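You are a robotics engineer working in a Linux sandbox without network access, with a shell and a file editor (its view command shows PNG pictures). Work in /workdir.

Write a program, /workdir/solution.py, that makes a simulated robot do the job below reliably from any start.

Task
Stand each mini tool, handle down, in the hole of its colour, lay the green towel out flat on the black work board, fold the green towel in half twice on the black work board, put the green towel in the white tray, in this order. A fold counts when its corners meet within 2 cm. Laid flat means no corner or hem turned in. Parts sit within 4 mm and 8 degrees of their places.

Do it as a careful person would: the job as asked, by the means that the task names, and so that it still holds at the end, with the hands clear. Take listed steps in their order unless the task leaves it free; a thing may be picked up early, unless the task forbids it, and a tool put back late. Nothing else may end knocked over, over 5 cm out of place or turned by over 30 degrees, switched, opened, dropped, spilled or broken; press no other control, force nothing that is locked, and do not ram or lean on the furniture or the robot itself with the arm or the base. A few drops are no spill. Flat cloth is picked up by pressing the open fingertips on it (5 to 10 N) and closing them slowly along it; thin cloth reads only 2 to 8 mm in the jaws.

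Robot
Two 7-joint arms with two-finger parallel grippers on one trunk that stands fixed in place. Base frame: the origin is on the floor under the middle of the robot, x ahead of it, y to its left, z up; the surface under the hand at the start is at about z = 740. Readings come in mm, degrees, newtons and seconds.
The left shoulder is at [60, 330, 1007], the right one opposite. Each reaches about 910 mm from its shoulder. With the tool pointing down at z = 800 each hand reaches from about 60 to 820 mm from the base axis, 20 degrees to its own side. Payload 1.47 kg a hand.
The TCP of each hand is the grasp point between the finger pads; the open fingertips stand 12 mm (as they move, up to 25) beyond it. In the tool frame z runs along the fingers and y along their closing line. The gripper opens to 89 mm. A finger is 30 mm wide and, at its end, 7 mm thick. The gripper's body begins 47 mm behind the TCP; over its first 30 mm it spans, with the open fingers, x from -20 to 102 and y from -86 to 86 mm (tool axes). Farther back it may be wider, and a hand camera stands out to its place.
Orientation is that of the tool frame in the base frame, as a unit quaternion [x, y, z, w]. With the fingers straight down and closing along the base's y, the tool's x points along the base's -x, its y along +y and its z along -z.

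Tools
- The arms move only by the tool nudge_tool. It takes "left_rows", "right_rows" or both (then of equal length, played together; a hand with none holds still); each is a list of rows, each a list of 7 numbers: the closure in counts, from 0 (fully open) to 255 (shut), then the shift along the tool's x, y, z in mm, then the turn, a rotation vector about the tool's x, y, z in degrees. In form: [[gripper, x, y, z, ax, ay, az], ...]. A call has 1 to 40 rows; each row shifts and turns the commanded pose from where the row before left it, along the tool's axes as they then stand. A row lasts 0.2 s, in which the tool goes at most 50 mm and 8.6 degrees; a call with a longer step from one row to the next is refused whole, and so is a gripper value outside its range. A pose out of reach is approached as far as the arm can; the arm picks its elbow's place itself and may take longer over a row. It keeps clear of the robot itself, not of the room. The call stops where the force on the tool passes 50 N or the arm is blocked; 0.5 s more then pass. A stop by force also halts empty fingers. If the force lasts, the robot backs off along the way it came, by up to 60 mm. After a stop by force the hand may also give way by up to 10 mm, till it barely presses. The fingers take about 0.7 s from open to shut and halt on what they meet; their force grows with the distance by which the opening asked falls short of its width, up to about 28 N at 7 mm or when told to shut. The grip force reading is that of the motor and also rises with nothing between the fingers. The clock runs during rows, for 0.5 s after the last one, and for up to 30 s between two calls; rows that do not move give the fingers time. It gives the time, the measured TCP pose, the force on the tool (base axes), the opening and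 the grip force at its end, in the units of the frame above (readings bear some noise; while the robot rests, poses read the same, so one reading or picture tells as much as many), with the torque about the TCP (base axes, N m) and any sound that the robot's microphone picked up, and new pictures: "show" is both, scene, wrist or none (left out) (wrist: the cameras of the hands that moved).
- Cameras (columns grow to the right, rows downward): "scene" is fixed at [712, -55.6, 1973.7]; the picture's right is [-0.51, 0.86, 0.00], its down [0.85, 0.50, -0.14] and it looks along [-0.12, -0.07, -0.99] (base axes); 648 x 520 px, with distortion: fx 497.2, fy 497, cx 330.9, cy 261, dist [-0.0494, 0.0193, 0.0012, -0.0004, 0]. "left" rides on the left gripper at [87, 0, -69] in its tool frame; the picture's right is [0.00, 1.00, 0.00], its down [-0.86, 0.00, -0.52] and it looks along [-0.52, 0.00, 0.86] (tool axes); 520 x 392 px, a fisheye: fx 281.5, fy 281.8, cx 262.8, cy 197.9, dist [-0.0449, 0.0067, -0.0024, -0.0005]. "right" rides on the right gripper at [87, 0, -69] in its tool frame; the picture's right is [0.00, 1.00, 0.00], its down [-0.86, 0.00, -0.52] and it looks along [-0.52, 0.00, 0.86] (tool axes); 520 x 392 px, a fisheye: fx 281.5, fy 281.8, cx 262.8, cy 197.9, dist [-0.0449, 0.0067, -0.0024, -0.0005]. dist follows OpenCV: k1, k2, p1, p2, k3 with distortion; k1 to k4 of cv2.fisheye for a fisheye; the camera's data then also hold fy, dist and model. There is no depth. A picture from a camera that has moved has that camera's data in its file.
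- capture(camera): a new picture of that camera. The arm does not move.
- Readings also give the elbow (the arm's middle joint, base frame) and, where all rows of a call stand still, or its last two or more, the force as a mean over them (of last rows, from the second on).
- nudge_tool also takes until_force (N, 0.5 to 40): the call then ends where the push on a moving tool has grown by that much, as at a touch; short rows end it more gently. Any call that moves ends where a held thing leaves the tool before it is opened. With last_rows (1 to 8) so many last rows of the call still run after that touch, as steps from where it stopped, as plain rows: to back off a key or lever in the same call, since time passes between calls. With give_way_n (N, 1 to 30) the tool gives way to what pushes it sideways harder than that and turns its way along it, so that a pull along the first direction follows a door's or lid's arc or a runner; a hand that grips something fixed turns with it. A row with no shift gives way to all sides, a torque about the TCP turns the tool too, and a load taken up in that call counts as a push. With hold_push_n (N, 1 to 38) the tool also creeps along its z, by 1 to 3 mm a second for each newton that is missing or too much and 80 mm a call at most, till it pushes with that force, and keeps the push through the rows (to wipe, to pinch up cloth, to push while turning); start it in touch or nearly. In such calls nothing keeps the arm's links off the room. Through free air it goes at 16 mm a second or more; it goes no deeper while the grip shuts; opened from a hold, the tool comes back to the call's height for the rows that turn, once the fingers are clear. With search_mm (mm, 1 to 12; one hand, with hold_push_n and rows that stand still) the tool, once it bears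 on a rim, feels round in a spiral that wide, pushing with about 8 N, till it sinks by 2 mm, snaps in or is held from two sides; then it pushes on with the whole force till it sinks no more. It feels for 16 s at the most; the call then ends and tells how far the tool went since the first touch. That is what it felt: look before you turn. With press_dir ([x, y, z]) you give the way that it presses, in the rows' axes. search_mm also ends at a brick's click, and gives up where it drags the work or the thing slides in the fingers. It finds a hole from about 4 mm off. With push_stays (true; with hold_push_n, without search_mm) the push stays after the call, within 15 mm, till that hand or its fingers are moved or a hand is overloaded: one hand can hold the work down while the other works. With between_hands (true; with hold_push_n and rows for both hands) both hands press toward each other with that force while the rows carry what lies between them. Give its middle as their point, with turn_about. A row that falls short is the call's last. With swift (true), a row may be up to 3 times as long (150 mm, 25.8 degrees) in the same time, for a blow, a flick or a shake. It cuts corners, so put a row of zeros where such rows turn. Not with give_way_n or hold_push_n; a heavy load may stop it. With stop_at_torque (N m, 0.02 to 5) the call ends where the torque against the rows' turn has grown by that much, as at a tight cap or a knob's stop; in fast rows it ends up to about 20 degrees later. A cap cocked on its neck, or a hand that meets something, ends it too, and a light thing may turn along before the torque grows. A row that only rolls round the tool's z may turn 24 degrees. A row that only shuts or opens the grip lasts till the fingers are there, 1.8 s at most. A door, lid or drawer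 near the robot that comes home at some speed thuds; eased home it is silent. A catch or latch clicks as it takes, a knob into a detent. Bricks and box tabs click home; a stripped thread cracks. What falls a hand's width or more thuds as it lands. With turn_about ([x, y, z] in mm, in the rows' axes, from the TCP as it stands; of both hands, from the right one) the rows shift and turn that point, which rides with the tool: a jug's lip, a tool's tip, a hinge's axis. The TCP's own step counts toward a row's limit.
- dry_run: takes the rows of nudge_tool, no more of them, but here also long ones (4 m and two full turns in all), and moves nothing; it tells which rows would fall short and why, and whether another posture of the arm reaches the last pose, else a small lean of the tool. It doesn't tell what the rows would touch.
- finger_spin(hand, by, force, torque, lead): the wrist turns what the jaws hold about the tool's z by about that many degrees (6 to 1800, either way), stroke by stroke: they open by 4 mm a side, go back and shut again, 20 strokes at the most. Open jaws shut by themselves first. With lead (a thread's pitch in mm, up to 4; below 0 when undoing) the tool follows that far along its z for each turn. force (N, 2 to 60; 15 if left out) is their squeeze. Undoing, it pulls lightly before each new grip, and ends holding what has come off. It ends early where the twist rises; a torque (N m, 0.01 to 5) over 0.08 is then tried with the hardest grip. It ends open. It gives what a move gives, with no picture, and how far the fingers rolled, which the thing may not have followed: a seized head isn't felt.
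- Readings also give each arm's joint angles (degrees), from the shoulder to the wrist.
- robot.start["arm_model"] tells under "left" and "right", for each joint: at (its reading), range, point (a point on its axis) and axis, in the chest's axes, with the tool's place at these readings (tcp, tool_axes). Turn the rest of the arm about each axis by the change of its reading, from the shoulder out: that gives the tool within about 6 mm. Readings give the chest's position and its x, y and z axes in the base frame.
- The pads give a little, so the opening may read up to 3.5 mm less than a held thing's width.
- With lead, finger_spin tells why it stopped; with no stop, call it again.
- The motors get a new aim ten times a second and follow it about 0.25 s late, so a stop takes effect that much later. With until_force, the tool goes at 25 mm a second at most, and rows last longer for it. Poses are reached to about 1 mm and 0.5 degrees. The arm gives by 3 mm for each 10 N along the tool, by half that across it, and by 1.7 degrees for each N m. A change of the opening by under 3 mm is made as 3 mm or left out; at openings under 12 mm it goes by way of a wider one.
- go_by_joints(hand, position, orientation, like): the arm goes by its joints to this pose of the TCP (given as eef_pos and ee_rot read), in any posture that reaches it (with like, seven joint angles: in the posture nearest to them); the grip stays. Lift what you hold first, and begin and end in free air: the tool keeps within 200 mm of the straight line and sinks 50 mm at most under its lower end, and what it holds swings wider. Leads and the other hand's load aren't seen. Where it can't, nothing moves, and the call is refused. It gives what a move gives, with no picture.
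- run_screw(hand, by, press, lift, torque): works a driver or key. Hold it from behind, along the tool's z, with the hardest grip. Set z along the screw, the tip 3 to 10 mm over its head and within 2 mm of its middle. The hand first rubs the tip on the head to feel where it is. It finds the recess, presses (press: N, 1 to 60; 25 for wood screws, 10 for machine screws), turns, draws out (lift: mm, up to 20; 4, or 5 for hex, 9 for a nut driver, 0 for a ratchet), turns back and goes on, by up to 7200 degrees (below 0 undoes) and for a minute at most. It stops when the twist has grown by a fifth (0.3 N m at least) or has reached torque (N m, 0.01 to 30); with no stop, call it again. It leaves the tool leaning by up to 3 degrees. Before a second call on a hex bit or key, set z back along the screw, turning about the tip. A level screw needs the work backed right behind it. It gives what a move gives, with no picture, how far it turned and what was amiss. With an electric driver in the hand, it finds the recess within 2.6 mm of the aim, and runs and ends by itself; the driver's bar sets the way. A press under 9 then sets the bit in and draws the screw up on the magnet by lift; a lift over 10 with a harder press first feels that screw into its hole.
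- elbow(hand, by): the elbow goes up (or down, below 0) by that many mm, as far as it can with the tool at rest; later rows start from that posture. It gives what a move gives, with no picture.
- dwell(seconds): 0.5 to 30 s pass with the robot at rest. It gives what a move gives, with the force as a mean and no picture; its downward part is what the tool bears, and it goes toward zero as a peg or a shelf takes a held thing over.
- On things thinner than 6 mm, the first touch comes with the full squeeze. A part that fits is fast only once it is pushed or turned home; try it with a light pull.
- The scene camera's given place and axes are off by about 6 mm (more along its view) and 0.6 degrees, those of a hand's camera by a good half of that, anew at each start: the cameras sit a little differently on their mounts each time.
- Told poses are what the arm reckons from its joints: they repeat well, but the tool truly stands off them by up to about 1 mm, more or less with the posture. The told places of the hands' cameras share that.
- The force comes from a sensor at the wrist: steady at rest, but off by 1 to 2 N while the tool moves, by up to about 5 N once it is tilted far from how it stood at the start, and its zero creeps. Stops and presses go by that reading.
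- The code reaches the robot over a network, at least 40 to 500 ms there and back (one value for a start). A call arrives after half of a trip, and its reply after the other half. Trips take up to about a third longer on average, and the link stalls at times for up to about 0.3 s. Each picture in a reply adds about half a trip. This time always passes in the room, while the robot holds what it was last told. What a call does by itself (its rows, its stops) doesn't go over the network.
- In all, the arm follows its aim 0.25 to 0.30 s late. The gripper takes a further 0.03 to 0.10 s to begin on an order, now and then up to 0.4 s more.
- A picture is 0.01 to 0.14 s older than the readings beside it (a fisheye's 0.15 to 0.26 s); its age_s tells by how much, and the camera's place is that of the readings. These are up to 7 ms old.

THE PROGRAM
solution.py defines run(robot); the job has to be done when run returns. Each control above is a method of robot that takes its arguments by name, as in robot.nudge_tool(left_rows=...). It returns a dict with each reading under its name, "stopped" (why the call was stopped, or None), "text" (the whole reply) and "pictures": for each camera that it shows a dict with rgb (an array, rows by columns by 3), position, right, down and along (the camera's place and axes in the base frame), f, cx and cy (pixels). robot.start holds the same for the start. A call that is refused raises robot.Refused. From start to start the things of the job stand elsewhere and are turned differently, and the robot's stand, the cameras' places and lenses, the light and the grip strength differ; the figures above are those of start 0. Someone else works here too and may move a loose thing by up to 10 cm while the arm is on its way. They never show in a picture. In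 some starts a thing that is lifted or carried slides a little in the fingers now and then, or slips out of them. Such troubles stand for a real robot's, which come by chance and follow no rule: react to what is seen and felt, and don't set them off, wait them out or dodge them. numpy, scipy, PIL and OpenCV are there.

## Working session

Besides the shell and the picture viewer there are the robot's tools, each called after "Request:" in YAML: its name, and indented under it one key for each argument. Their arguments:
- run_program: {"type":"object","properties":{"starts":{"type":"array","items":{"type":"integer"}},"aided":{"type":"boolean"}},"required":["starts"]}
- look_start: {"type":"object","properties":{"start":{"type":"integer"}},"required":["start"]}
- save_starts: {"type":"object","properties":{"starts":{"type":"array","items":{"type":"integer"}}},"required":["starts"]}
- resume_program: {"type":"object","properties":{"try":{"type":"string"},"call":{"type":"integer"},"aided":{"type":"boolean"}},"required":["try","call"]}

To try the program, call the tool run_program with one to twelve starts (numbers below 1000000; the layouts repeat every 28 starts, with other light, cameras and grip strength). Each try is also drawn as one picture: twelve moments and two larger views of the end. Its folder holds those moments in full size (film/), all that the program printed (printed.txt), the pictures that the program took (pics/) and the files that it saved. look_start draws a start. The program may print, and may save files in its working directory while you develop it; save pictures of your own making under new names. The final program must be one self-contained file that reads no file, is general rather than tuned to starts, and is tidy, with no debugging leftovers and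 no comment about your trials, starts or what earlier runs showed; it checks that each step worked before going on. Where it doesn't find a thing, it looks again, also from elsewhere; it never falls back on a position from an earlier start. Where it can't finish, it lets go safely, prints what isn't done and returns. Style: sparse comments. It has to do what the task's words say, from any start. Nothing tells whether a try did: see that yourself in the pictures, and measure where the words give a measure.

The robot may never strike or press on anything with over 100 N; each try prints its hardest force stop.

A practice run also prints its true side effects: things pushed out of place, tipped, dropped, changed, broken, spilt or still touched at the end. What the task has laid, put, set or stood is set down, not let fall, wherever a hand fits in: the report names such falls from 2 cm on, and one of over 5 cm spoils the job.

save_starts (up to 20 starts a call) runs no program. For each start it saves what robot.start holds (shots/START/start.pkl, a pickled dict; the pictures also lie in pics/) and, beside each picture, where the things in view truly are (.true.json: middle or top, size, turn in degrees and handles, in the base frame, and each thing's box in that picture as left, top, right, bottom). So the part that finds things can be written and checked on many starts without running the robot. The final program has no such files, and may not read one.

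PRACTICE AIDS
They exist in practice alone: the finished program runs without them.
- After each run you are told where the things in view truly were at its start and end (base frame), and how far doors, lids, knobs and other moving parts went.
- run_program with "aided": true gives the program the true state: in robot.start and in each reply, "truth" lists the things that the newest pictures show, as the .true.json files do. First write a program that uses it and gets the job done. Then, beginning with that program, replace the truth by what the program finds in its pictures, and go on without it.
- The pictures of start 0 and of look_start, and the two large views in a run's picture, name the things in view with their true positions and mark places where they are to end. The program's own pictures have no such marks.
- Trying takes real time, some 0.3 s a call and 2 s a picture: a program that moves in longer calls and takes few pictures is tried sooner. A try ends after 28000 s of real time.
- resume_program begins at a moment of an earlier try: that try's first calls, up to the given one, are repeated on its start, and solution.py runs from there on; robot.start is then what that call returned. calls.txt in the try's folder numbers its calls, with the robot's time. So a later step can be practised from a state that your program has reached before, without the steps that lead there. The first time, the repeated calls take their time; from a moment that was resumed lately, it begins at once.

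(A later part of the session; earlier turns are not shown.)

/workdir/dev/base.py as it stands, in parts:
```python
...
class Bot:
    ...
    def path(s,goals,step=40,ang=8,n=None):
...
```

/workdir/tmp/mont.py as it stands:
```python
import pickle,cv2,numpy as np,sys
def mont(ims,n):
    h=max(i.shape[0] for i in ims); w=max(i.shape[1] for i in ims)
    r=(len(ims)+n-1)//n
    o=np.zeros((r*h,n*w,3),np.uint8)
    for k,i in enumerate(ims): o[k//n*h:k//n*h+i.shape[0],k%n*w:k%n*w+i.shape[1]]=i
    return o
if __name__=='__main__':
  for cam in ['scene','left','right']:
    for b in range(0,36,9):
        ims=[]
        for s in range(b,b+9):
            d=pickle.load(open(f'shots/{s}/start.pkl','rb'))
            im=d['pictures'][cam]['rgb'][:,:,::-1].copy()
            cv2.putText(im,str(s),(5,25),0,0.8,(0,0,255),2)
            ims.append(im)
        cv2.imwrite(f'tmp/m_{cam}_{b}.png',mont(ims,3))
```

```bash
cd /workdir; ls runs/016_start52/pics | grep png | tr '\n' ' '; echo; ls runs/016_start49/pics | grep png | tail -22 | tr '\n' ' '; python3 - <<'EOF'
import sys,glob,cv2,os
sys.path.insert(0,'/workdir/tmp')
from mont import mont
fs=sorted(glob.glob('/workdir/runs/016_start52/pics/*right.png'))[-5:-3]+sorted(glob.glob('/workdir/runs/016_start52/pics/*left.png'))[2:3]+sorted(glob.glob('/workdir/runs/016_start49/pics/*.png'))[-13:-4]
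ims=[]
for f in fs:
    im=cv2.resize(cv2.imread(f),None,fx=.75,fy=.75,interpolation=cv2.INTER_AREA); cv2.putText(im,f.split('start')[1].replace('/pics','')[:-4],(5,20),0,.6,(0,0,255),2); ims.append(im)
cv2.imwrite('/workdir/tmp/s.png',mont(ims,4))
EOF
```

```text
000_left.png 000_right.png 000_scene.png 001_left.png 002_left.png 004_left.png 005_left.png 008_left.png 011_right.png 012_right.png 014_right.png 015_right.png 017_right.png 018_right.png 019_right.png 021_right.png 022_right.png 
146_left.png 146_right.png 147_left.png 147_right.png 152_right.png 153_right.png 159_left.png 159_right.png 163_left.png 163_right.png 165_left.png 165_right.png 166_left.png 166_right.png 173_right.png 174_right.png 175_right.png 176_right.png 178_right.png 184_right.png 189_right.png 190_right.png 
```

View /workdir/tmp/s.png

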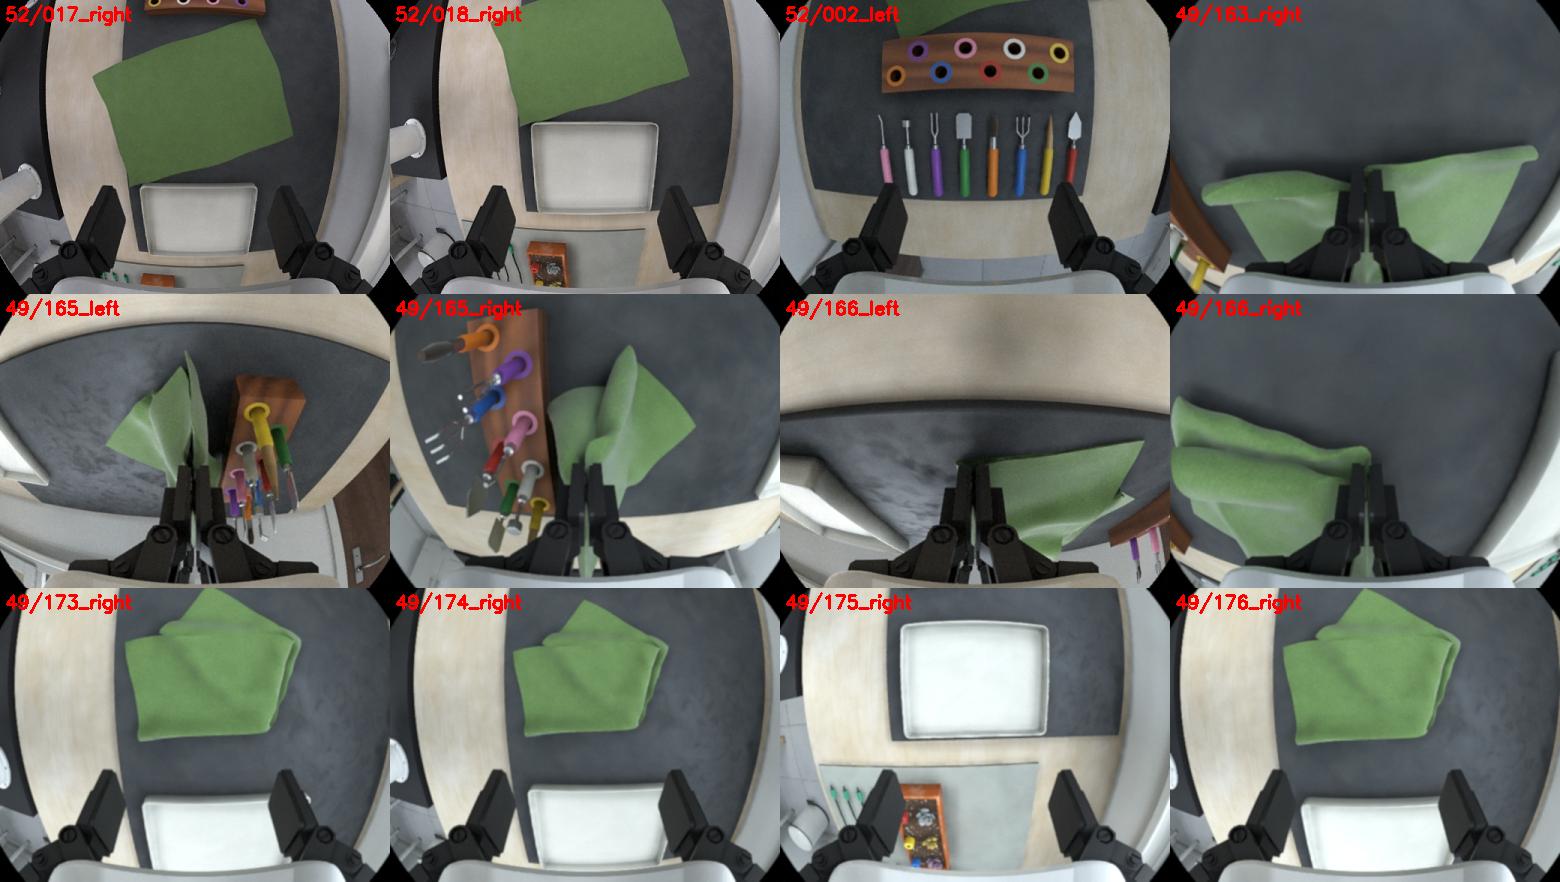

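```bash
cd /workdir/src; wc -l *.py; cat core.py
```

```text
  313 core.py
   36 dbg.py
   15 dbg_tools.py
   17 dbg_towel.py
   14 mkx.py
  157 see_tools.py
   82 see_towel.py
  202 tools.py
  229 towel.py
  116 x1.py
   15 x2.py
  127 x3.py
   59 x4.py
   11 x5.py
  105 xc.py
   11 xr.py
 1509 total
import copy
import itertools
import math

import cv2
import numpy as np
from scipy.optimize import least_squares
from scipy.spatial.transform import Rotation

X, Y, Z = np.eye(3)
HANDS = ("left", "right")
FULL_OPEN = 88.7
CAMERA, CAMERA_TILT = np.array([87.0, 0, -69]), 31
UPRIGHT = (0, 10, 0, 90, 0, 80)
CRUISE = 990
ELBOW_BEND = 44  # a straighter elbow can tip over to its other side


class Trouble(Exception):
    pass


def unit(v):
    v = np.asarray(v, float)
    return v / (np.linalg.norm(v) + 1e-12)


def norm(v):
    return float(np.linalg.norm(v))


def flat(v):
    return np.array([v[0], v[1], 0.0])


def at_height(p, z):
    return np.array([p[0], p[1], float(z)])


def heading(v):
    return math.degrees(math.atan2(v[1], v[0]))


def turn(axis, degrees):
    x, y, z = unit(axis)
    k = np.array([[0, -z, y], [z, 0, -x], [-y, x, 0]])
    t = math.radians(degrees)
    return np.eye(3) + math.sin(t) * k + (1 - math.cos(t)) * k @ k


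def rotvec(R):
    return Rotation.from_matrix(R).as_rotvec()


def frame(camera_side, fingers=-Z):
    """Tool orientation with the fingers along `fingers` and the camera toward `camera_side`."""
    z = unit(fingers)
    x = unit(camera_side - z * (camera_side @ z))
    return np.column_stack([x, np.cross(z, x), z])


def finger_reach(width):
    return float(np.interp(width, [0, 12, 26, 37, 54, 72.5, 88.8], [24.8, 25.3, 25.2, 24.3, 22.3, 18.6, 12.3]))


def between(a, b, step, degrees):
    return max(1, math.ceil(norm(b[0] - a[0]) / step), math.ceil(math.degrees(norm(rotvec(a[1].T @ b[1]))) / degrees))


def blend(a, b, n):
    w = rotvec(a[1].T @ b[1])
    return [(a[0] + (b[0] - a[0]) * k / n, a[1] @ Rotation.from_rotvec(w * k / n).as_matrix()) for k in range(1, n + 1)]


class Camera:
    def __init__(self, picture, opening=None):
        self.opening = opening
        self.rgb = np.ascontiguousarray(picture["rgb"], dtype=np.uint8)
        self.pos = np.array(picture["position"], float)
        axes = np.array([picture["right"], picture["down"], picture["along"]], float).T
        self.R = Rotation.from_matrix(axes).as_matrix()
        self.f = np.array([picture["f"], picture.get("fy", picture["f"])], float)
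        self.c = np.array([picture["cx"], picture["cy"]], float)
        self.k = np.array(picture.get("dist", np.zeros(5)), float)
        self.fisheye = picture.get("model") == "fisheye"

    def corrected(self, error):
        """This camera shifted (mm) and turned (degrees) along its own axes."""
        other = copy.copy(self)
        other.pos = self.pos + self.R @ error[:3]
        other.R = self.R @ Rotation.from_rotvec(error[3:], degrees=True).as_matrix()
        return other

    def project(self, points):
        points = np.asarray(points, float)
        q = (points.reshape(-1, 3) - self.pos) @ self.R
        k = self.k
        if self.fisheye:
            r = np.hypot(q[:, 0], q[:, 1]) + 1e-9
            t = np.minimum(np.arctan2(r, q[:, 2]), 1.5)
            t2 = t * t
            uv = q[:, :2] * (t * (1 + t2 * (k[0] + t2 * (k[1] + t2 * (k[2] + t2 * k[3])))) / r)[:, None]
        else:
            x, y = np.clip(q[:, :2] / np.maximum(q[:, 2:], 1), -2, 2).T
            r = x * x + y * y
            g = 1 + r * (k[0] + r * (k[1] + r * k[4]))
            uv = np.column_stack([x * g + 2 * k[2] * x * y + k[3] * (r + 2 * x * x),
                                  y * g + k[2] * (r + 2 * y * y) + 2 * k[3] * x * y])
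        return (uv * self.f + self.c).reshape(points.shape[:-1] + (2,))

    def rays(self, pixels):
        K = np.array([[self.f[0], 0, self.c[0]], [0, self.f[1], self.c[1]], [0, 0, 1]])
        undo = cv2.fisheye.undistortPoints if self.fisheye else cv2.undistortPoints
        xy = undo(np.asarray(pixels, float).reshape(-1, 1, 2), K, self.k).reshape(-1, 2)
        d = np.column_stack([xy, np.ones(len(xy))]) @ self.R.T
        return d / np.linalg.norm(d, axis=1, keepdims=True)

    def on_level(self, pixels, z):
        d = self.rays(pixels)
        return self.pos + d * ((z - self.pos[2]) / np.minimum(d[:, 2], -1e-3))[:, None]

    def sees(self, points):
        """Whether the points fall in the picture and clear of the camera's own gripper."""
        uv = self.project(points)
        inside = ((uv > 2) & (uv < np.array(self.rgb.shape[1::-1]) - 3)).all(-1)
        if self.opening is None:
            return inside
        across, down = np.moveaxis((uv - self.c) / self.f, -1, 0)
        gap = (abs(across) < self.opening / 290 - 0.03) & (down < 0.5)
        return inside & (np.hypot(across, down) < 0.95) & (gap | (down < (0.15 if self.opening > 80 else 0.08)))

    def sample(self, points, image=None):
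        uv = self.project(points).astype(np.float32)
        return cv2.remap(self.rgb if image is None else image, uv[..., 0], uv[..., 1], cv2.INTER_LINEAR)


class Grid:
    """Points of a level patch: rows run along `u`, columns to its left."""

    def __init__(self, centre, half_u, half_v, step, u=X):
        self.u, self.v, self.step = unit(flat(u)), unit(np.cross(Z, u)), step
        self.origin = np.asarray(centre, float) - self.u * half_u - self.v * half_v
        rows, cols = np.mgrid[:int(2 * half_u / step) + 1, :int(2 * half_v / step) + 1]
        self.points = self.point(np.stack([cols, rows], -1))

    def point(self, cell):
        cell = np.asarray(cell, float) * self.step
        return self.origin + cell[..., 1:] * self.u + cell[..., :1] * self.v


class Arm:
    def __init__(self, start, hand):
        m = start["arm_model"][hand]
        chest, axes = np.array(start["chest position"], float), np.array(start["chest axes"], float)
        self.home, self.limits = np.array(m["at"], float), np.array(m["range"], float) + [5, -5]
        self.limits[3, 0] = ELBOW_BEND
        self.points = np.array(m["point"]) @ axes + chest
        self.axes = np.array([unit(a) for a in np.array(m["axis"]) @ axes])
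        self.tcp = np.array(m["tcp"]) @ axes + chest
        self.R = Rotation.from_matrix((np.array(m["tool_axes"]) @ axes).T).as_matrix()
        self.shoulder = self.points[0]

    def forward(self, q):
        R, t = np.eye(3), np.zeros(3)
        points, axes = np.zeros((7, 3)), np.zeros((7, 3))
        for i in range(7):
            points[i], axes[i] = R @ self.points[i] + t, R @ self.axes[i]
            S = turn(axes[i], q[i] - self.home[i])
            R, t = S @ R, S @ (t - points[i]) + points[i]
        return R @ self.tcp + t, R @ self.R, points, axes

    def solve(self, q, p, R, rounds=12):
        q = np.array(q, float)
        for _ in range(rounds):
            p0, R0, points, axes = self.forward(q)
            error = np.r_[p - p0, 200 * rotvec(R @ R0.T)]
            if norm(error) < 0.5:
                break
            J = np.r_[np.cross(axes, p0 - points).T, 200 * axes.T]
            for _ in range(3):
                d = np.degrees(J.T @ np.linalg.solve(J @ J.T + 100 * np.eye(6), error))
                stuck = ((q + d < self.limits[:, 0]) & (d < 0)) | ((q + d > self.limits[:, 1]) & (d > 0))
                if not stuck.any():
                    break
                J[:, stuck] = 0
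            q = np.clip(q + d * min(1, 15 / (abs(d).max() + 1e-9)), self.limits[:, 0], self.limits[:, 1])
        return q, norm(error)

    def follow(self, q, poses):
        """Joint angles along straight moves through `poses`, and the largest miss."""
        trace, miss, last = [np.array(q, float)], 0.0, self.forward(q)[:2]
        for pose in poses:
            for p, R in blend(last, pose, between(last, pose, 40, 10)):
                q, error = self.solve(trace[-1], p, R)
                trace.append(q)
                miss = max(miss, error)
            last = pose
        return np.array(trace), miss


class Robot:
    def __init__(self, robot):
        self.api, self.state, self.pictures = robot, robot.start, {}
        self.arms = {h: Arm(robot.start, h) for h in HANDS}
        self.asked = {h: self.width(h) for h in HANDS}
        self.mount_error = {name: np.zeros(6) for name in (*HANDS, "scene")}
        self.note(robot.start)

    def note(self, reply):
        if "left_eef_pos" in reply:
            self.state = reply
        for name, picture in (reply.get("pictures") or {}).items():
            cam = Camera(picture, self.width(name) if name in HANDS else None)
            self.pictures[name] = cam.corrected(self.mount_error[name])
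        return reply

    def pose(self, h):
        return np.array(self.state[h + "_eef_pos"], float), Rotation.from_quat(self.state[h + "_ee_rot"]).as_matrix()

    def joints(self, h):
        return np.array(self.state[h + "_joint angles"], float)

    def width(self, h):
        return float(self.state[h + "_gripper_width"])

    def force(self, h):
        return np.array(self.state[h + "_contact_force"], float)

    def look(self, camera):
        self.note(self.api.capture(camera=camera))
        return self.pictures[camera]

    @staticmethod
    def row(width, shift=(0, 0, 0), spin=(0, 0, 0)):
        return [float(np.clip(255 * (1 - width / FULL_OPEN), 0, 255)), *map(float, shift), *map(float, spin)]

    def play(self, rows, show="none", **options):
        return self.note(self.api.nudge_tool(**{h + "_rows": r for h, r in rows.items()}, show=show, **options))

    def go(self, goals, step=45, degrees=8, width=None, look=False, **options):
        """Straight moves through each hand's poses; returns why it stopped early, or None."""
        self.asked.update(width or {})
        last = {h: self.pose(h) for h in goals}
        path = {h: [] for h in goals}
        for poses in zip(*goals.values()):
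            n = max(between(last[h], pose, step, degrees) for h, pose in zip(goals, poses))
            for h, pose in zip(goals, poses):
                path[h] += blend(last[h], pose, n)
                last[h] = pose
        if look:
            path = {h: poses + poses[-1:] * 3 for h, poses in path.items()}
        total = len(next(iter(path.values())))
        for first in range(0, total, 40):
            rows = {}
            for h in goals:
                poses = [self.pose(h)] + path[h][first:first + 40]
                rows[h] = [self.row(self.asked[h], R.T @ (q - p), np.degrees(rotvec(R.T @ S)))
                           for (p, R), (q, S) in zip(poses, poses[1:])]
            reply = self.play(rows, "wrist" if look and first + 40 >= total else "none", **options)
            if reply["stopped"]:
                return reply["stopped"]
            if any(norm(self.pose(h)[0] - path[h][:first + 40][-1][0]) > 12 for h in goals):
                return "fell short"
        return None

    def move(self, goals, **options):
        why = self.go(goals, **options)
        if why:
            raise Trouble("a move ended early: " + why)

    def shift(self, shifts, n=1, width=None, rest=0, show="none", **options):
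        """Shifts from the commanded pose in `n` rows, easing the grip to `width` on the way."""
        rows = {}
        for h, shift in shifts.items():
            begin, end = self.asked[h], self.asked[h] if width is None else width
            step = self.pose(h)[1].T @ shift / n
            rows[h] = [self.row(begin + (end - begin) * (k + 1) / n, step) for k in range(n)] + [self.row(end)] * rest
            self.asked[h] = end
        return self.play(rows, show, **options)

    def posture(self, h, pose, seed=UPRIGHT):
        """Joint angles near `seed` that reach the pose, or None."""
        arm, found = self.arms[h], []
        for roll in (-120, 0, 120):
            trace, miss = arm.follow([*seed, roll], [pose])
            if miss < 1:
                found.append(trace[-1])
        return min(found, key=lambda q: abs(q[2] - seed[2]) + abs(q[4] - seed[4]) + abs(q[6]), default=None)

    def fly(self, h, pose, seed=UPRIGHT, width=None, look=True):
        """Goes to a pose high above the work, by the joints if a straight move would end in a poor posture."""
        q = self.posture(h, pose, seed)
        if q is None:
            raise Trouble("a pose is out of reach")
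        trace, miss = self.arms[h].follow(self.joints(h), [pose])
        if miss > 1 or abs(trace[-1] - q).max() > 35:
            p, R = self.pose(h)
            if p[2] < CRUISE:
                self.go({h: [(at_height(p, CRUISE), R)]})
            self.note(self.api.go_by_joints(hand=h, position=[float(c) for c in pose[0]], like=[float(a) for a in q],
                                            orientation=Rotation.from_matrix(pose[1]).as_quat().tolist()))
        self.move({h: [pose]}, width=width and {h: width}, look=look)
        return self.pictures[h]

    def viewpoint(self, h, target, height, side, above_centre=15):
        """A pose that shows `target` from as nearly overhead as the arm allows, the camera toward `side`."""
        back = unit(flat(self.arms[h].shoulder - target))
        for distance in range(0, 500, 30):
            eye = target + Z * height + back * distance
            R = frame(side, target - eye) @ turn(Y, CAMERA_TILT - above_centre)
            if self.posture(h, (eye - R @ CAMERA - back * 15, R)) is not None:
                return eye - R @ CAMERA, R
        raise Trouble("a place is out of sight")
```

```bash
cd /workdir/src; cat see_towel.py towel.py
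```

```text
TOWEL = np.array([423.0, 300.0])
TRAY_HALF, TRAY_RIM, TRAY_FLOOR = np.array([140.0, 110.0]), BOARD + 30, BOARD + 4


def green(rgb):
    """Over 1 on green cloth, passing 1 at its edge."""
    r, g, b = np.moveaxis(cv2.GaussianBlur(rgb.astype(np.float32), (0, 0), 0.8), -1, 0)
    over_red, over_blue = (g - r) / (g + r + 10), (g - b) / (g + b + 10)
    hue = (over_red + 0.6 * over_blue > 0.085) & (over_red > -0.005) & (over_blue > 0.05)
    chroma = np.where(hue, g - 0.62 * r - 0.38 * b, 0)
    return chroma / (0.45 * cv2.dilate(chroma, np.ones((5, 5), np.uint8)) + 1)


class Outline:
    """A towel's edge. `u` runs away from the robot; corners: near left, near right, far right, far left."""

    def __init__(self, points, area, whole):
        self.points, self.area, self.whole = points, area, whole
        angle = cv2.minAreaRect(points[:, :2].astype(np.float32))[2]
        u = turn(Z, (angle + 45) % 90 - 45) @ X
        v = np.cross(Z, u)
        c = self.corners = np.array([points[np.argmax(points @ d)] for d in (v - u, -u - v, u - v, u + v)])
        self.u = unit(c[2] + c[3] - c[0] - c[1] + np.cross(c[0] + c[3] - c[1] - c[2], Z))
        self.v = np.cross(Z, self.u)
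        self.centre = c.mean(0)
        self.lengths = np.array([(c[3] - c[0]) @ self.u, (c[2] - c[1]) @ self.u])
        self.widths = np.array([(c[0] - c[1]) @ self.v, (c[3] - c[2]) @ self.v])

    def edge(self, start, direction, half=25):
        """Where the line from `start` leaves the cloth."""
        offsets = self.points - start
        along = offsets[(abs(offsets @ np.cross(Z, direction)) < half) & (offsets @ direction > 0)] @ direction
        if not len(along):
            raise Trouble("the towel's edge is not in sight")
        return start + direction * np.median(along)


def find_towel(cam, around, half=420, z=BOARD + 2):
    grid = Grid(at_height(around, z), half, half, 1)
    seen = cam.sees(grid.points)
    mask = ((cam.sample(grid.points, green(cam.rgb)) > 1) & seen).astype(np.uint8)
    count, labels, stats, _ = cv2.connectedComponentsWithStats(cv2.morphologyEx(mask, cv2.MORPH_OPEN, np.ones((9, 9))))
    if count < 2 or stats[1:, 4].max() < 4000:
        return None
    mask &= cv2.dilate((labels == 1 + stats[1:, 4].argmax()).astype(np.uint8), np.ones((13, 13)))
    cells = max(cv2.findContours(mask, cv2.RETR_EXTERNAL, cv2.CHAIN_APPROX_NONE)[0], key=cv2.contourArea)
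    free = cv2.erode(seen.astype(np.uint8), np.ones((5, 5)), borderValue=0)[cells[:, 0, 1], cells[:, 0, 0]]
    return Outline(grid.point(cells[:, 0]), cv2.contourArea(cells), free.mean() > 0.99)


def find_board_edge(cam, y):
    """The x at which the light table gives way to the dark board, or None."""
    grid = Grid([480, y, BOARD], 130, 400, 2)
    light = np.log(cam.sample(grid.points).astype(np.float32).min(-1) + 10)
    bare = cam.sees(grid.points) & (cam.sample(grid.points, green(cam.rgb)) < 0.3)
    profile = (np.clip(light[:-3] - light[3:], 0, 0.7) * bare[:-3] * bare[3:]).sum(1)
    if profile.max() < 15:
        return None
    rows = np.arange(len(profile))
    near = abs(rows - profile.argmax()) < 4
    return float(grid.point([0, np.average(rows[near], weights=profile[near] ** 2) + 1.5])[0])


def find_tray(cam, around, half=330):
    """The tray's middle and the direction of its long side, or None."""
    best = (0, None, None)
    for angle in range(-42, 43, 3):
        grid = Grid(at_height(around, TRAY_RIM), half, half, 2, turn(Z, angle) @ X)
        light = np.log(cam.sample(grid.points).astype(np.float32).min(-1) + 10)
        seen = cam.sees(grid.points)
        a, b = (TRAY_HALF / grid.step).astype(int)
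        sides = []
        for axis, offset, length in ((0, a, b), (1, b, a)):
            rise = np.clip(np.roll(light, -2, axis) - np.roll(light, 2, axis), -0.6, 0.6)
            rise = cv2.blur(rise * seen, (2 * length - 15, 1) if axis == 0 else (1, 2 * length - 15))
            sides += [np.roll(rise, offset, axis), -np.roll(rise, -offset, axis)]
        _, score, _, cell = cv2.minMaxLoc(cv2.GaussianBlur(np.mean(sides, axis=0), (0, 0), 1))
        if score > best[0]:
            best = (score, grid.point(cell), grid.u)
    return best[1:] if best[0] > 0.27 else None


PINCH_OPENING = 50
SIDES = {"left": 1, "right": -1}
ELBOW_OUT = (-30, 45, 45, 90, -40, 70)


def tip_pose(tip, R, opening=10):
    """The pose that puts the fingers' lowest edge at `tip`."""
    lower = R[:, 0] * 15 * np.sign(R[2, 0]) * (abs(R[2, 0]) > 0.05)
    lower = lower + R[:, 1] * (opening / 2 + 3) * np.sign(R[2, 1]) * (abs(R[2, 1]) > 0.05) * Z
    return tip - R[:, 2] * finger_reach(opening) + lower, R


class Towel:
    """Lays the towel out, folds it twice and puts it in the tray."""

    def __init__(self, bot, block):
        self.bot, self.block = bot, block
        self.seen = self.board_edge = self.tray = None

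    def look(self, height=430, side=Y, z=BOARD + 2):
        around = self.block.centre - Y * 235 if self.seen is None else self.seen.centre
        for offset in (0 * X, 0 * X, -Y * 150, Y * 120, -X * 150, X * 120):
            target = at_height(around + offset, BOARD)
            cam = self.bot.fly("right", self.bot.viewpoint("right", target, height, side, 13), width=FULL_OPEN)
            seen = find_towel(cam, target, z=z)
            if seen and seen.whole:
                self.seen = seen
                return seen
            around, height = seen.centre - offset if seen else around, min(height + 50, 470)
        raise Trouble("the towel is not in sight")

    def find_tray(self):
        around = self.seen.centre - Y * 300 if self.tray is None else self.tray[0]
        for offset in (0 * X, 0 * X, -Y * 120, Y * 120, -X * 120):
            target = at_height(around + offset, TRAY_RIM)
            cam = self.bot.fly("right", self.bot.viewpoint("right", target, 380, Y), width=FULL_OPEN)
            tray = find_tray(cam, target)
            if tray and norm(tray[0] - target) < 70:
                self.tray = tray
                return
            around = tray[0] - offset if tray else around
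        raise Trouble("the tray is not in sight")

    def leaning(self, h, tips, R, toward, seed=UPRIGHT, most=45):
        """`R` with the fingers tipped `toward` just enough to reach all `tips`."""
        for lean in range(0, most + 1, 3):
            S = turn(np.cross(-Z, toward), lean) @ R
            if all(self.bot.posture(h, tip_pose(tip, S), seed) is not None for tip in tips):
                return S
        return None

    def bring(self, poses, seeds=None, opening=PINCH_OPENING):
        """Brings the hands, one after the other, over the given poses."""
        bot = self.bot
        for h in sorted(poses, reverse=True):
            seed = (seeds or {}).get(h, UPRIGHT)
            p, R = poses[h]
            high = at_height(p, CRUISE)
            while bot.posture(h, (high, R), seed) is None:
                high = high + unit(flat(bot.arms[h].shoulder - high)) * 20
            bot.fly(h, (high, R), seed, look=False)
        bot.move({h: [(p + Z * 120, R)] for h, (p, R) in poses.items()}, width=dict.fromkeys(poses, opening))

    def touch(self, poses, opening, push):
        bot = self.bot
        bot.move({h: [(p + Z * 35, R), (p + Z * 2, R)] for h, (p, R) in poses.items()}, width=dict.fromkeys(poses, opening))
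        bot.shift({h: 0 * Z for h in poses}, 5, hold_push_n=push)

    def slide(self, centre, u):
        """Presses on the leading part of the flat towel and slides it to a new place."""
        bot, now = self.bot, self.seen
        Rz = turn(Z, heading(u) - heading(now.u))
        ahead = (centre - now.centre) @ now.u
        poses, goals = {}, {}
        for h in V['hands'] if ahead > 0 else HANDS:
            for x in range(V['x' + h[0]] if ahead > 0 else -V['xb'], -170, -15):
                tip = now.centre + now.u * x + now.v * SIDES[h] * (125 if len(V['hands']) > 1 or ahead < 0 else 0)
                while self.block.clearance(tip) < 62:
                    tip = tip - now.v * 4
                goal = centre + Rz @ (tip - now.centre)
                R = self.leaning(h, [tip + Z * 120, goal + Z * 80], frame(-SIDES[h] * Y), X, most=33)
                if R is not None:
                    poses[h], goals[h] = tip_pose(tip, R), goal - tip
                    break
        self.bring(poses, opening=8)
        self.touch(poses, 8, V['push'])
        n = math.ceil(max(norm(shift) for shift in goals.values()) / V['sv'])
        bot.shift({h: flat(shift) for h, shift in goals.items()}, n, rest=1, hold_push_n=V['push'])
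        bot.shift({h: Z * 90 for h in poses}, 3)
        self.clear_left()

    def clear_left(self):
        p, R = self.bot.pose("left")
        if p[1] < self.block.centre[1]:
            away = (np.array([400, self.block.centre[1] + 40, CRUISE]), frame(-Y))
            self.bot.move({"left": [(at_height(p + unit(flat(away[0] - p)) * 20, 935), R), away]})

    def pinch_spots(self, seen):
        return {"left": seen.centre + seen.v * 124 + seen.u * V['b1'], "right": seen.centre - seen.v * 134 + seen.u * V['b1']}

    def is_flat(self, seen):
        return (abs(seen.lengths - TOWEL[0]).max() < 16 and abs(seen.widths - TOWEL[1]).max() < 14
                and seen.area > 0.955 * TOWEL.prod())

    def lay_out(self):
        seen = self.look()
        self.board_edge = find_board_edge(self.bot.pictures["right"], seen.centre[1])
        if self.board_edge is None:
            raise Trouble("the work board is not in sight")
        self.find_tray()
        self.lane = min(self.block.holes[:, 1].min() - 217, self.tray[0][1] + 330)
        for _ in range(4):
            on_board = seen.points[:, 0].min() > self.board_edge + 3
            if on_board and min(self.block.clearance(p) for p in seen.points[::5]) > 14:
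                break
            self.slide(np.array([self.board_edge + TOWEL[0] / 2 + 16, self.lane, BOARD + 2]), X)
            seen = self.look()
        else:
            raise Trouble("the towel is not on the board")
        if not self.is_flat(seen):
            raise Trouble("the towel is not flat")

    def within_reach(self):
        def reached(spot, v):
            return self.block.clearance(spot) > 60 and self.bot.posture("left", tip_pose(spot + Z * 60, frame(-v))) is not None

        for _ in range(3):
            if reached(self.pinch_spots(self.seen)["left"], self.seen.v):
                return
            x = self.seen.centre[0]
            while not reached(np.array([x + 12, self.lane + 124, BOARD]), Y) and x > 480:
                x -= 8
            self.slide(np.array([x, self.lane, BOARD + 2]), X)
            self.look()
        raise Trouble("the towel is out of reach")

    def pinch(self, spots, opening=PINCH_OPENING, push=7, rows=8, drift=X * 0.1):
        bot = self.bot
        self.touch({h: tip_pose(p, R, opening) for h, (p, R) in spots.items()}, opening, push)
        bot.shift(dict.fromkeys(spots, drift), rows, width=0, rest=3, hold_push_n=push)
        bot.shift({h: Z * 22 for h in spots}, 2, rest=1, show="wrist")
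        if min(bot.width(h) for h in spots) < 1:
            raise Trouble("the pinch is empty")

    def lay(self, ends, d, hang, travel, brush, dip):
        """Sweeps the hanging halves along `d` until they trail, and lays them down with the crease at `ends`."""
        bot = self.bot
        path = [(hang + 12, 0), (hang - dip, brush), (0.45 * hang, brush + 0.52 * (travel - brush)), (22, travel - 12), (7, travel)]
        poses = {h: [tip_pose(tip + Z * up + d * (gone - travel), R if gone else R0) for up, gone in path]
                 for h, (tip, R0, R) in ends.items()}
        bot.move({h: poses[h][:1] for h in ends}, step=22, look=True)
        self.mark('over')
        bot.move({h: poses[h][1:] for h in ends}, step=V['lv'], look=True)
        self.mark('laid')
        bot.shift({h: d * 8 for h in ends}, 2, width=32)
        bot.move({h: [(bot.pose(h)[0] + d * 22 + Z * 10, bot.pose(h)[1]), (bot.pose(h)[0] + d * 14 + Z * 90, bot.pose(h)[1])]
                  for h in ends}, step=18)

    def mark(self, tag):
        pass

    def first_fold(self):
        bot = self.bot
        self.within_reach()
        seen = self.seen
        spots = {h: (tip, frame(-SIDES[h] * seen.v)) for h, tip in self.pinch_spots(seen).items()}
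        self.bring({h: tip_pose(*spot) for h, spot in spots.items()})
        self.pinch(spots)
        self.mark('up')
        bot.move({h: [tip_pose(tip + Z * 205 - X * 70, R)] for h, (tip, R) in spots.items()}, step=20)
        span, ends = norm(spots["left"][0] - spots["right"][0]), {}
        for h in HANDS:
            tip, R = np.array([self.board_edge + 210, self.lane - 5 + SIDES[h] * span / 2, BOARD + 1]), frame(-SIDES[h] * Y)
            ends[h] = (tip, R, self.leaning(h, [tip + X * 22 + Z * 90], R, X))
        self.lay(ends, X, 186, V['T1'], V['B1'], V['dip1'])
        self.clear_left()
        self.seen.centre = np.array([self.board_edge + 125, self.lane, BOARD])
        self.look(330)

    def second_fold(self):
        bot, seen = self.bot, self.seen
        u, v = seen.u, seen.v
        R = {"left": turn(v, -V['lean2']) @ frame(-u), "right": frame(u)}
        middle = (seen.corners[0] + seen.corners[1]) / 2 + u * 100
        hem, roll = seen.edge(middle, -u), seen.edge(middle, u)
        self.bring({"left": tip_pose(hem - Z * 30, R["left"]), "right": tip_pose(roll, R["right"])}, {"right": ELBOW_OUT})
        bot.move({h: [bot.pose(h)] for h in HANDS}, look=True)
        close = find_towel(bot.pictures["left"], hem, 200)
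        hem = close.edge(hem + u * 30, -u, 28) if close else hem
        close = find_towel(bot.pictures["right"], roll, 200, BOARD + 5)
        roll = at_height(close.edge(roll - u * 30, u, 28), BOARD + 2) if close else roll
        spots = {"left": (hem + u * V['in1'] + v * V['b2'], R["left"]), "right": (roll - u * V['in2'] + v * V['b3'], R["right"])}
        self.spots = spots
        self.mark('once')
        self.pinch(spots)
        self.mark('up')
        bot.move({h: [tip_pose(tip + Z * 142, S)] for h, (tip, S) in spots.items()}, step=20)
        span, Rz, ends = (spots["right"][0] - spots["left"][0]) @ u, turn(Z, -heading(u)), {}
        for h, x in (("left", 0), ("right", span)):
            tip = np.array([self.board_edge + 30 + x, self.lane + 150 - V['T2'], BOARD + 2])
            ends[h] = (tip, Rz @ R[h], self.leaning(h, [tip - Y * 22 + Z * 90], Rz @ R[h], -Y))
        self.lay(ends, -Y, 125, V['T2'], V['B2'], V['dip2'])
        self.clear_left()
        self.seen.centre = np.array([self.board_edge + 125, self.lane - 40, BOARD])
        self.look(300, z=BOARD + 5)

    def into_tray(self):
        bot = self.bot
        self.find_tray()
        seen = self.look(300, z=BOARD + 5)
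        edge = at_height(seen.edge((seen.corners[1] + seen.corners[2]) / 2 + seen.v * 40, -seen.v, 20), BOARD + 5)
        R = turn(seen.u, 5) @ frame(seen.u)
        spot = edge + seen.v * 18
        self.bring({"right": tip_pose(spot, R)}, opening=56)
        self.pinch({"right": (spot - Z * 2.7, R)}, 56, 8, 12, seen.v * 24)
        self.mark('up')
        centre, u = at_height(self.tray[0], TRAY_FLOOR), self.tray[1]
        v, R, p = np.cross(Z, u), frame(u), bot.pose("right")[0]
        start = centre + v * ((p - centre) @ v - 40)
        path = [at_height((p + start) / 2, BOARD + 50), at_height(start, BOARD + V['H']), at_height(centre + v * 60, BOARD + V['H']),
                centre + Z * 60 - v * 10, centre + Z * 30 - v * 42, centre + Z * 12 - v * 50]
        bot.move({"right": [tip_pose(tip, R) for tip in path]}, step=16)
        bot.shift({"right": -v * 4}, 2, width=36)
        p = bot.pose("right")[0]
        bot.move({"right": [(p - v * 14 + Z * 22, R), (p - v * 20 + Z * 90, R)]}, step=18)
        self.seen.centre = centre
        self.look(330, z=TRAY_FLOOR + 5)
```

```bash
cd /workdir/src; cat x5.py dbg.py dbg_towel.py mk.sh mkx.py rep.sh; cat v.json
```

```text
V = dict(hands=HANDS, xl=90, xr=120, xb=110, push=4, sv=10, b1=2, lv=18, T1=290, B1=130, dip1=30, lean2=20, in1=5, in2=18, b2=2, b3=0, T2=240, B2=130, dip2=28, H=62, tools=1)
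def run(robot):
    V.update(VARIANTS[START]); log(VARIANTS[START])
    bot = Robot(robot); tools = Tools(bot)
    try:
        tools.run() if V['tools'] else tools.survey()
    except Trouble:
        import traceback; log(traceback.format_exc()[-500:]); park(bot, 'left')
    T = Towel(bot, tools.block)
    T.lay_out(); T.first_fold(); T.second_fold(); T.into_tray()


import os, pickle, time, builtins
np.set_printoptions(precision=1, suppress=True, linewidth=170)
TRUTH = {}
START = int(os.getcwd().split('start')[-1].split('_')[0]) if 'start' in os.getcwd() else -1
def log(*a):
    with open('log.txt', 'a') as f: builtins.print(*a, file=f)
_note = Robot.note
def _note2(self, reply):
    for t in reply.get("truth") or []:
        if "centre" in t: TRUTH[t["name"]] = t
    if reply.get("stopped") and 'changed by as' not in reply["stopped"]: log("   stopped:", reply["stopped"][:90])
    for l in reply.get("text", "").split("\n"):
        if any(w in l for w in ("out of reach", "sound", "heard", "clear of", "thud")): log("   TEXT t", reply.get("t"), l[:170])
    return _note(self, reply)
Robot.note = _note2
def tc():
    return np.array(TRUTH["green towel"]["own_corners"], float) if "green towel" in TRUTH else np.zeros((4, 3))
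def ptc(bot, tag):
    log(tag, "t", bot.state["t"], "true", tc().astype(int).tolist())
def sh(bot, tag, hands=HANDS):
    log(tag, " | ".join("%s p%s F%s w%.1f g%.0f" % (h[0], bot.pose(h)[0], bot.force(h), bot.width(h), bot.state[h + "_grasp_force"]) for h in hands))
def dump(name, obj):
    pickle.dump(obj, open(name + ".pkl", "wb"))

def print(*a): log('PRINT', *a)
def wrap(cls, name, after=None, before=None):
    f = getattr(cls, name)
    def g(self, *a, **k):
        if before: before(self, *a, **k)
        r = f(self, *a, **k)
        if after: after(self, r, *a, **k)
        return r
    setattr(cls, name, g)
T0 = time.time()

def gaps():
    t = tc(); f = lambda a, b: (t[a] - t[b])[:2].astype(int).tolist()
    return 'fold1 %s %s fold2 %s %s' % (f(3, 0), f(2, 1), f(1, 0), f(2, 3))
def _mark(s, tag):
    if tag == 'up': sh(s.bot, '  raised')
    if tag == 'once': t = tc(); log('  SPOT left-mid0', (s.spots['left'][0] - (t[0] + t[1]) / 2)[:2], 'left-mid3', (s.spots['left'][0] - (t[3] + t[2]) / 2)[:2], 'right', (s.spots['right'][0] - t.mean(0))[:2])
    ptc(s.bot, '  ' + tag)
Towel.mark = _mark
def _lk(s, r, *a, **k):
    t = tc(); log('  look t', s.bot.state['t'], 'centre', r.centre[:2], 'yaw %.1f' % heading(r.u), r.lengths, r.widths, 'area %.3f' % (r.area / TOWEL.prod()), 'true', t[:, :2].astype(int).tolist(), 'err', (r.centre - t.mean(0))[:2])
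wrap(Towel, 'look', _lk)
wrap(Towel, 'find_tray', lambda s, r: log('  tray', s.tray[0][:2], '%.0f' % heading(s.tray[1]), 'true', TRUTH.get('white tray', {}).get('centre'), 'edge', s.board_edge))
wrap(Towel, 'slide', None, lambda s, c, u: log(' SLIDE', (c - s.seen.centre)[:2], 'turn %.0f' % -heading(s.seen.u), 'to', c[:2]))
wrap(Towel, 'first_fold', lambda s, r: log('GAP1', gaps().split('fold2')[0], 'real', int(time.time() - T0)))
wrap(Towel, 'second_fold', lambda s, r: log('GAP2', gaps()))
wrap(Towel, 'into_tray', lambda s, r: log('GAP3', gaps(), 't', s.bot.state['t'], 'real', int(time.time() - T0)))
cd /workdir/src; python3 mkx.py v.json core.py dbg.py see_tools.py tools.py dbg_tools.py see_towel.py towel.py dbg_towel.py x5.py
import sys,json
V={int(k):v for k,v in json.load(open(sys.argv[1])).items()}
S=json.load(open('/workdir/src/S.json'))
for k in V: V[k]['s']=S[str(k%28)]
src=''.join(open('/workdir/src/'+f).read() for f in sys.argv[2:])
src+=f'''
VARIANTS={V}
_run=run
def run(robot):
    try: _run(robot)
    except Exception:
        import traceback; log(traceback.format_exc()[-700:]); print('CRASH')
'''
open('/workdir/solution.py','w').write(src); compile(src,'s','exec'); print('built',list(V))
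#!/bin/bash
cd /workdir; date; for d in runs/$1_start*; do echo "== ${d#runs/}"; grep -hE "${2:-^\{|GAP|stopped|Error|Trouble|raised|protr|Refused}" $d/log.txt | sed -E "s/p\[[^]]*\] F\[[^]]*\] //g; s/'//g; s/hem \[.*protrusion/protr/; s/ +/ /g; s/ real [0-9]+//" | tr '\n' ';' ; echo; done
{"49": {"tools": 1}, "52": {"tools": 0, "hands": ["right"], "xr": 170}, "54": {"tools": 0, "xl": 0, "xr": 0}, "68": {"tools": 1}}
```

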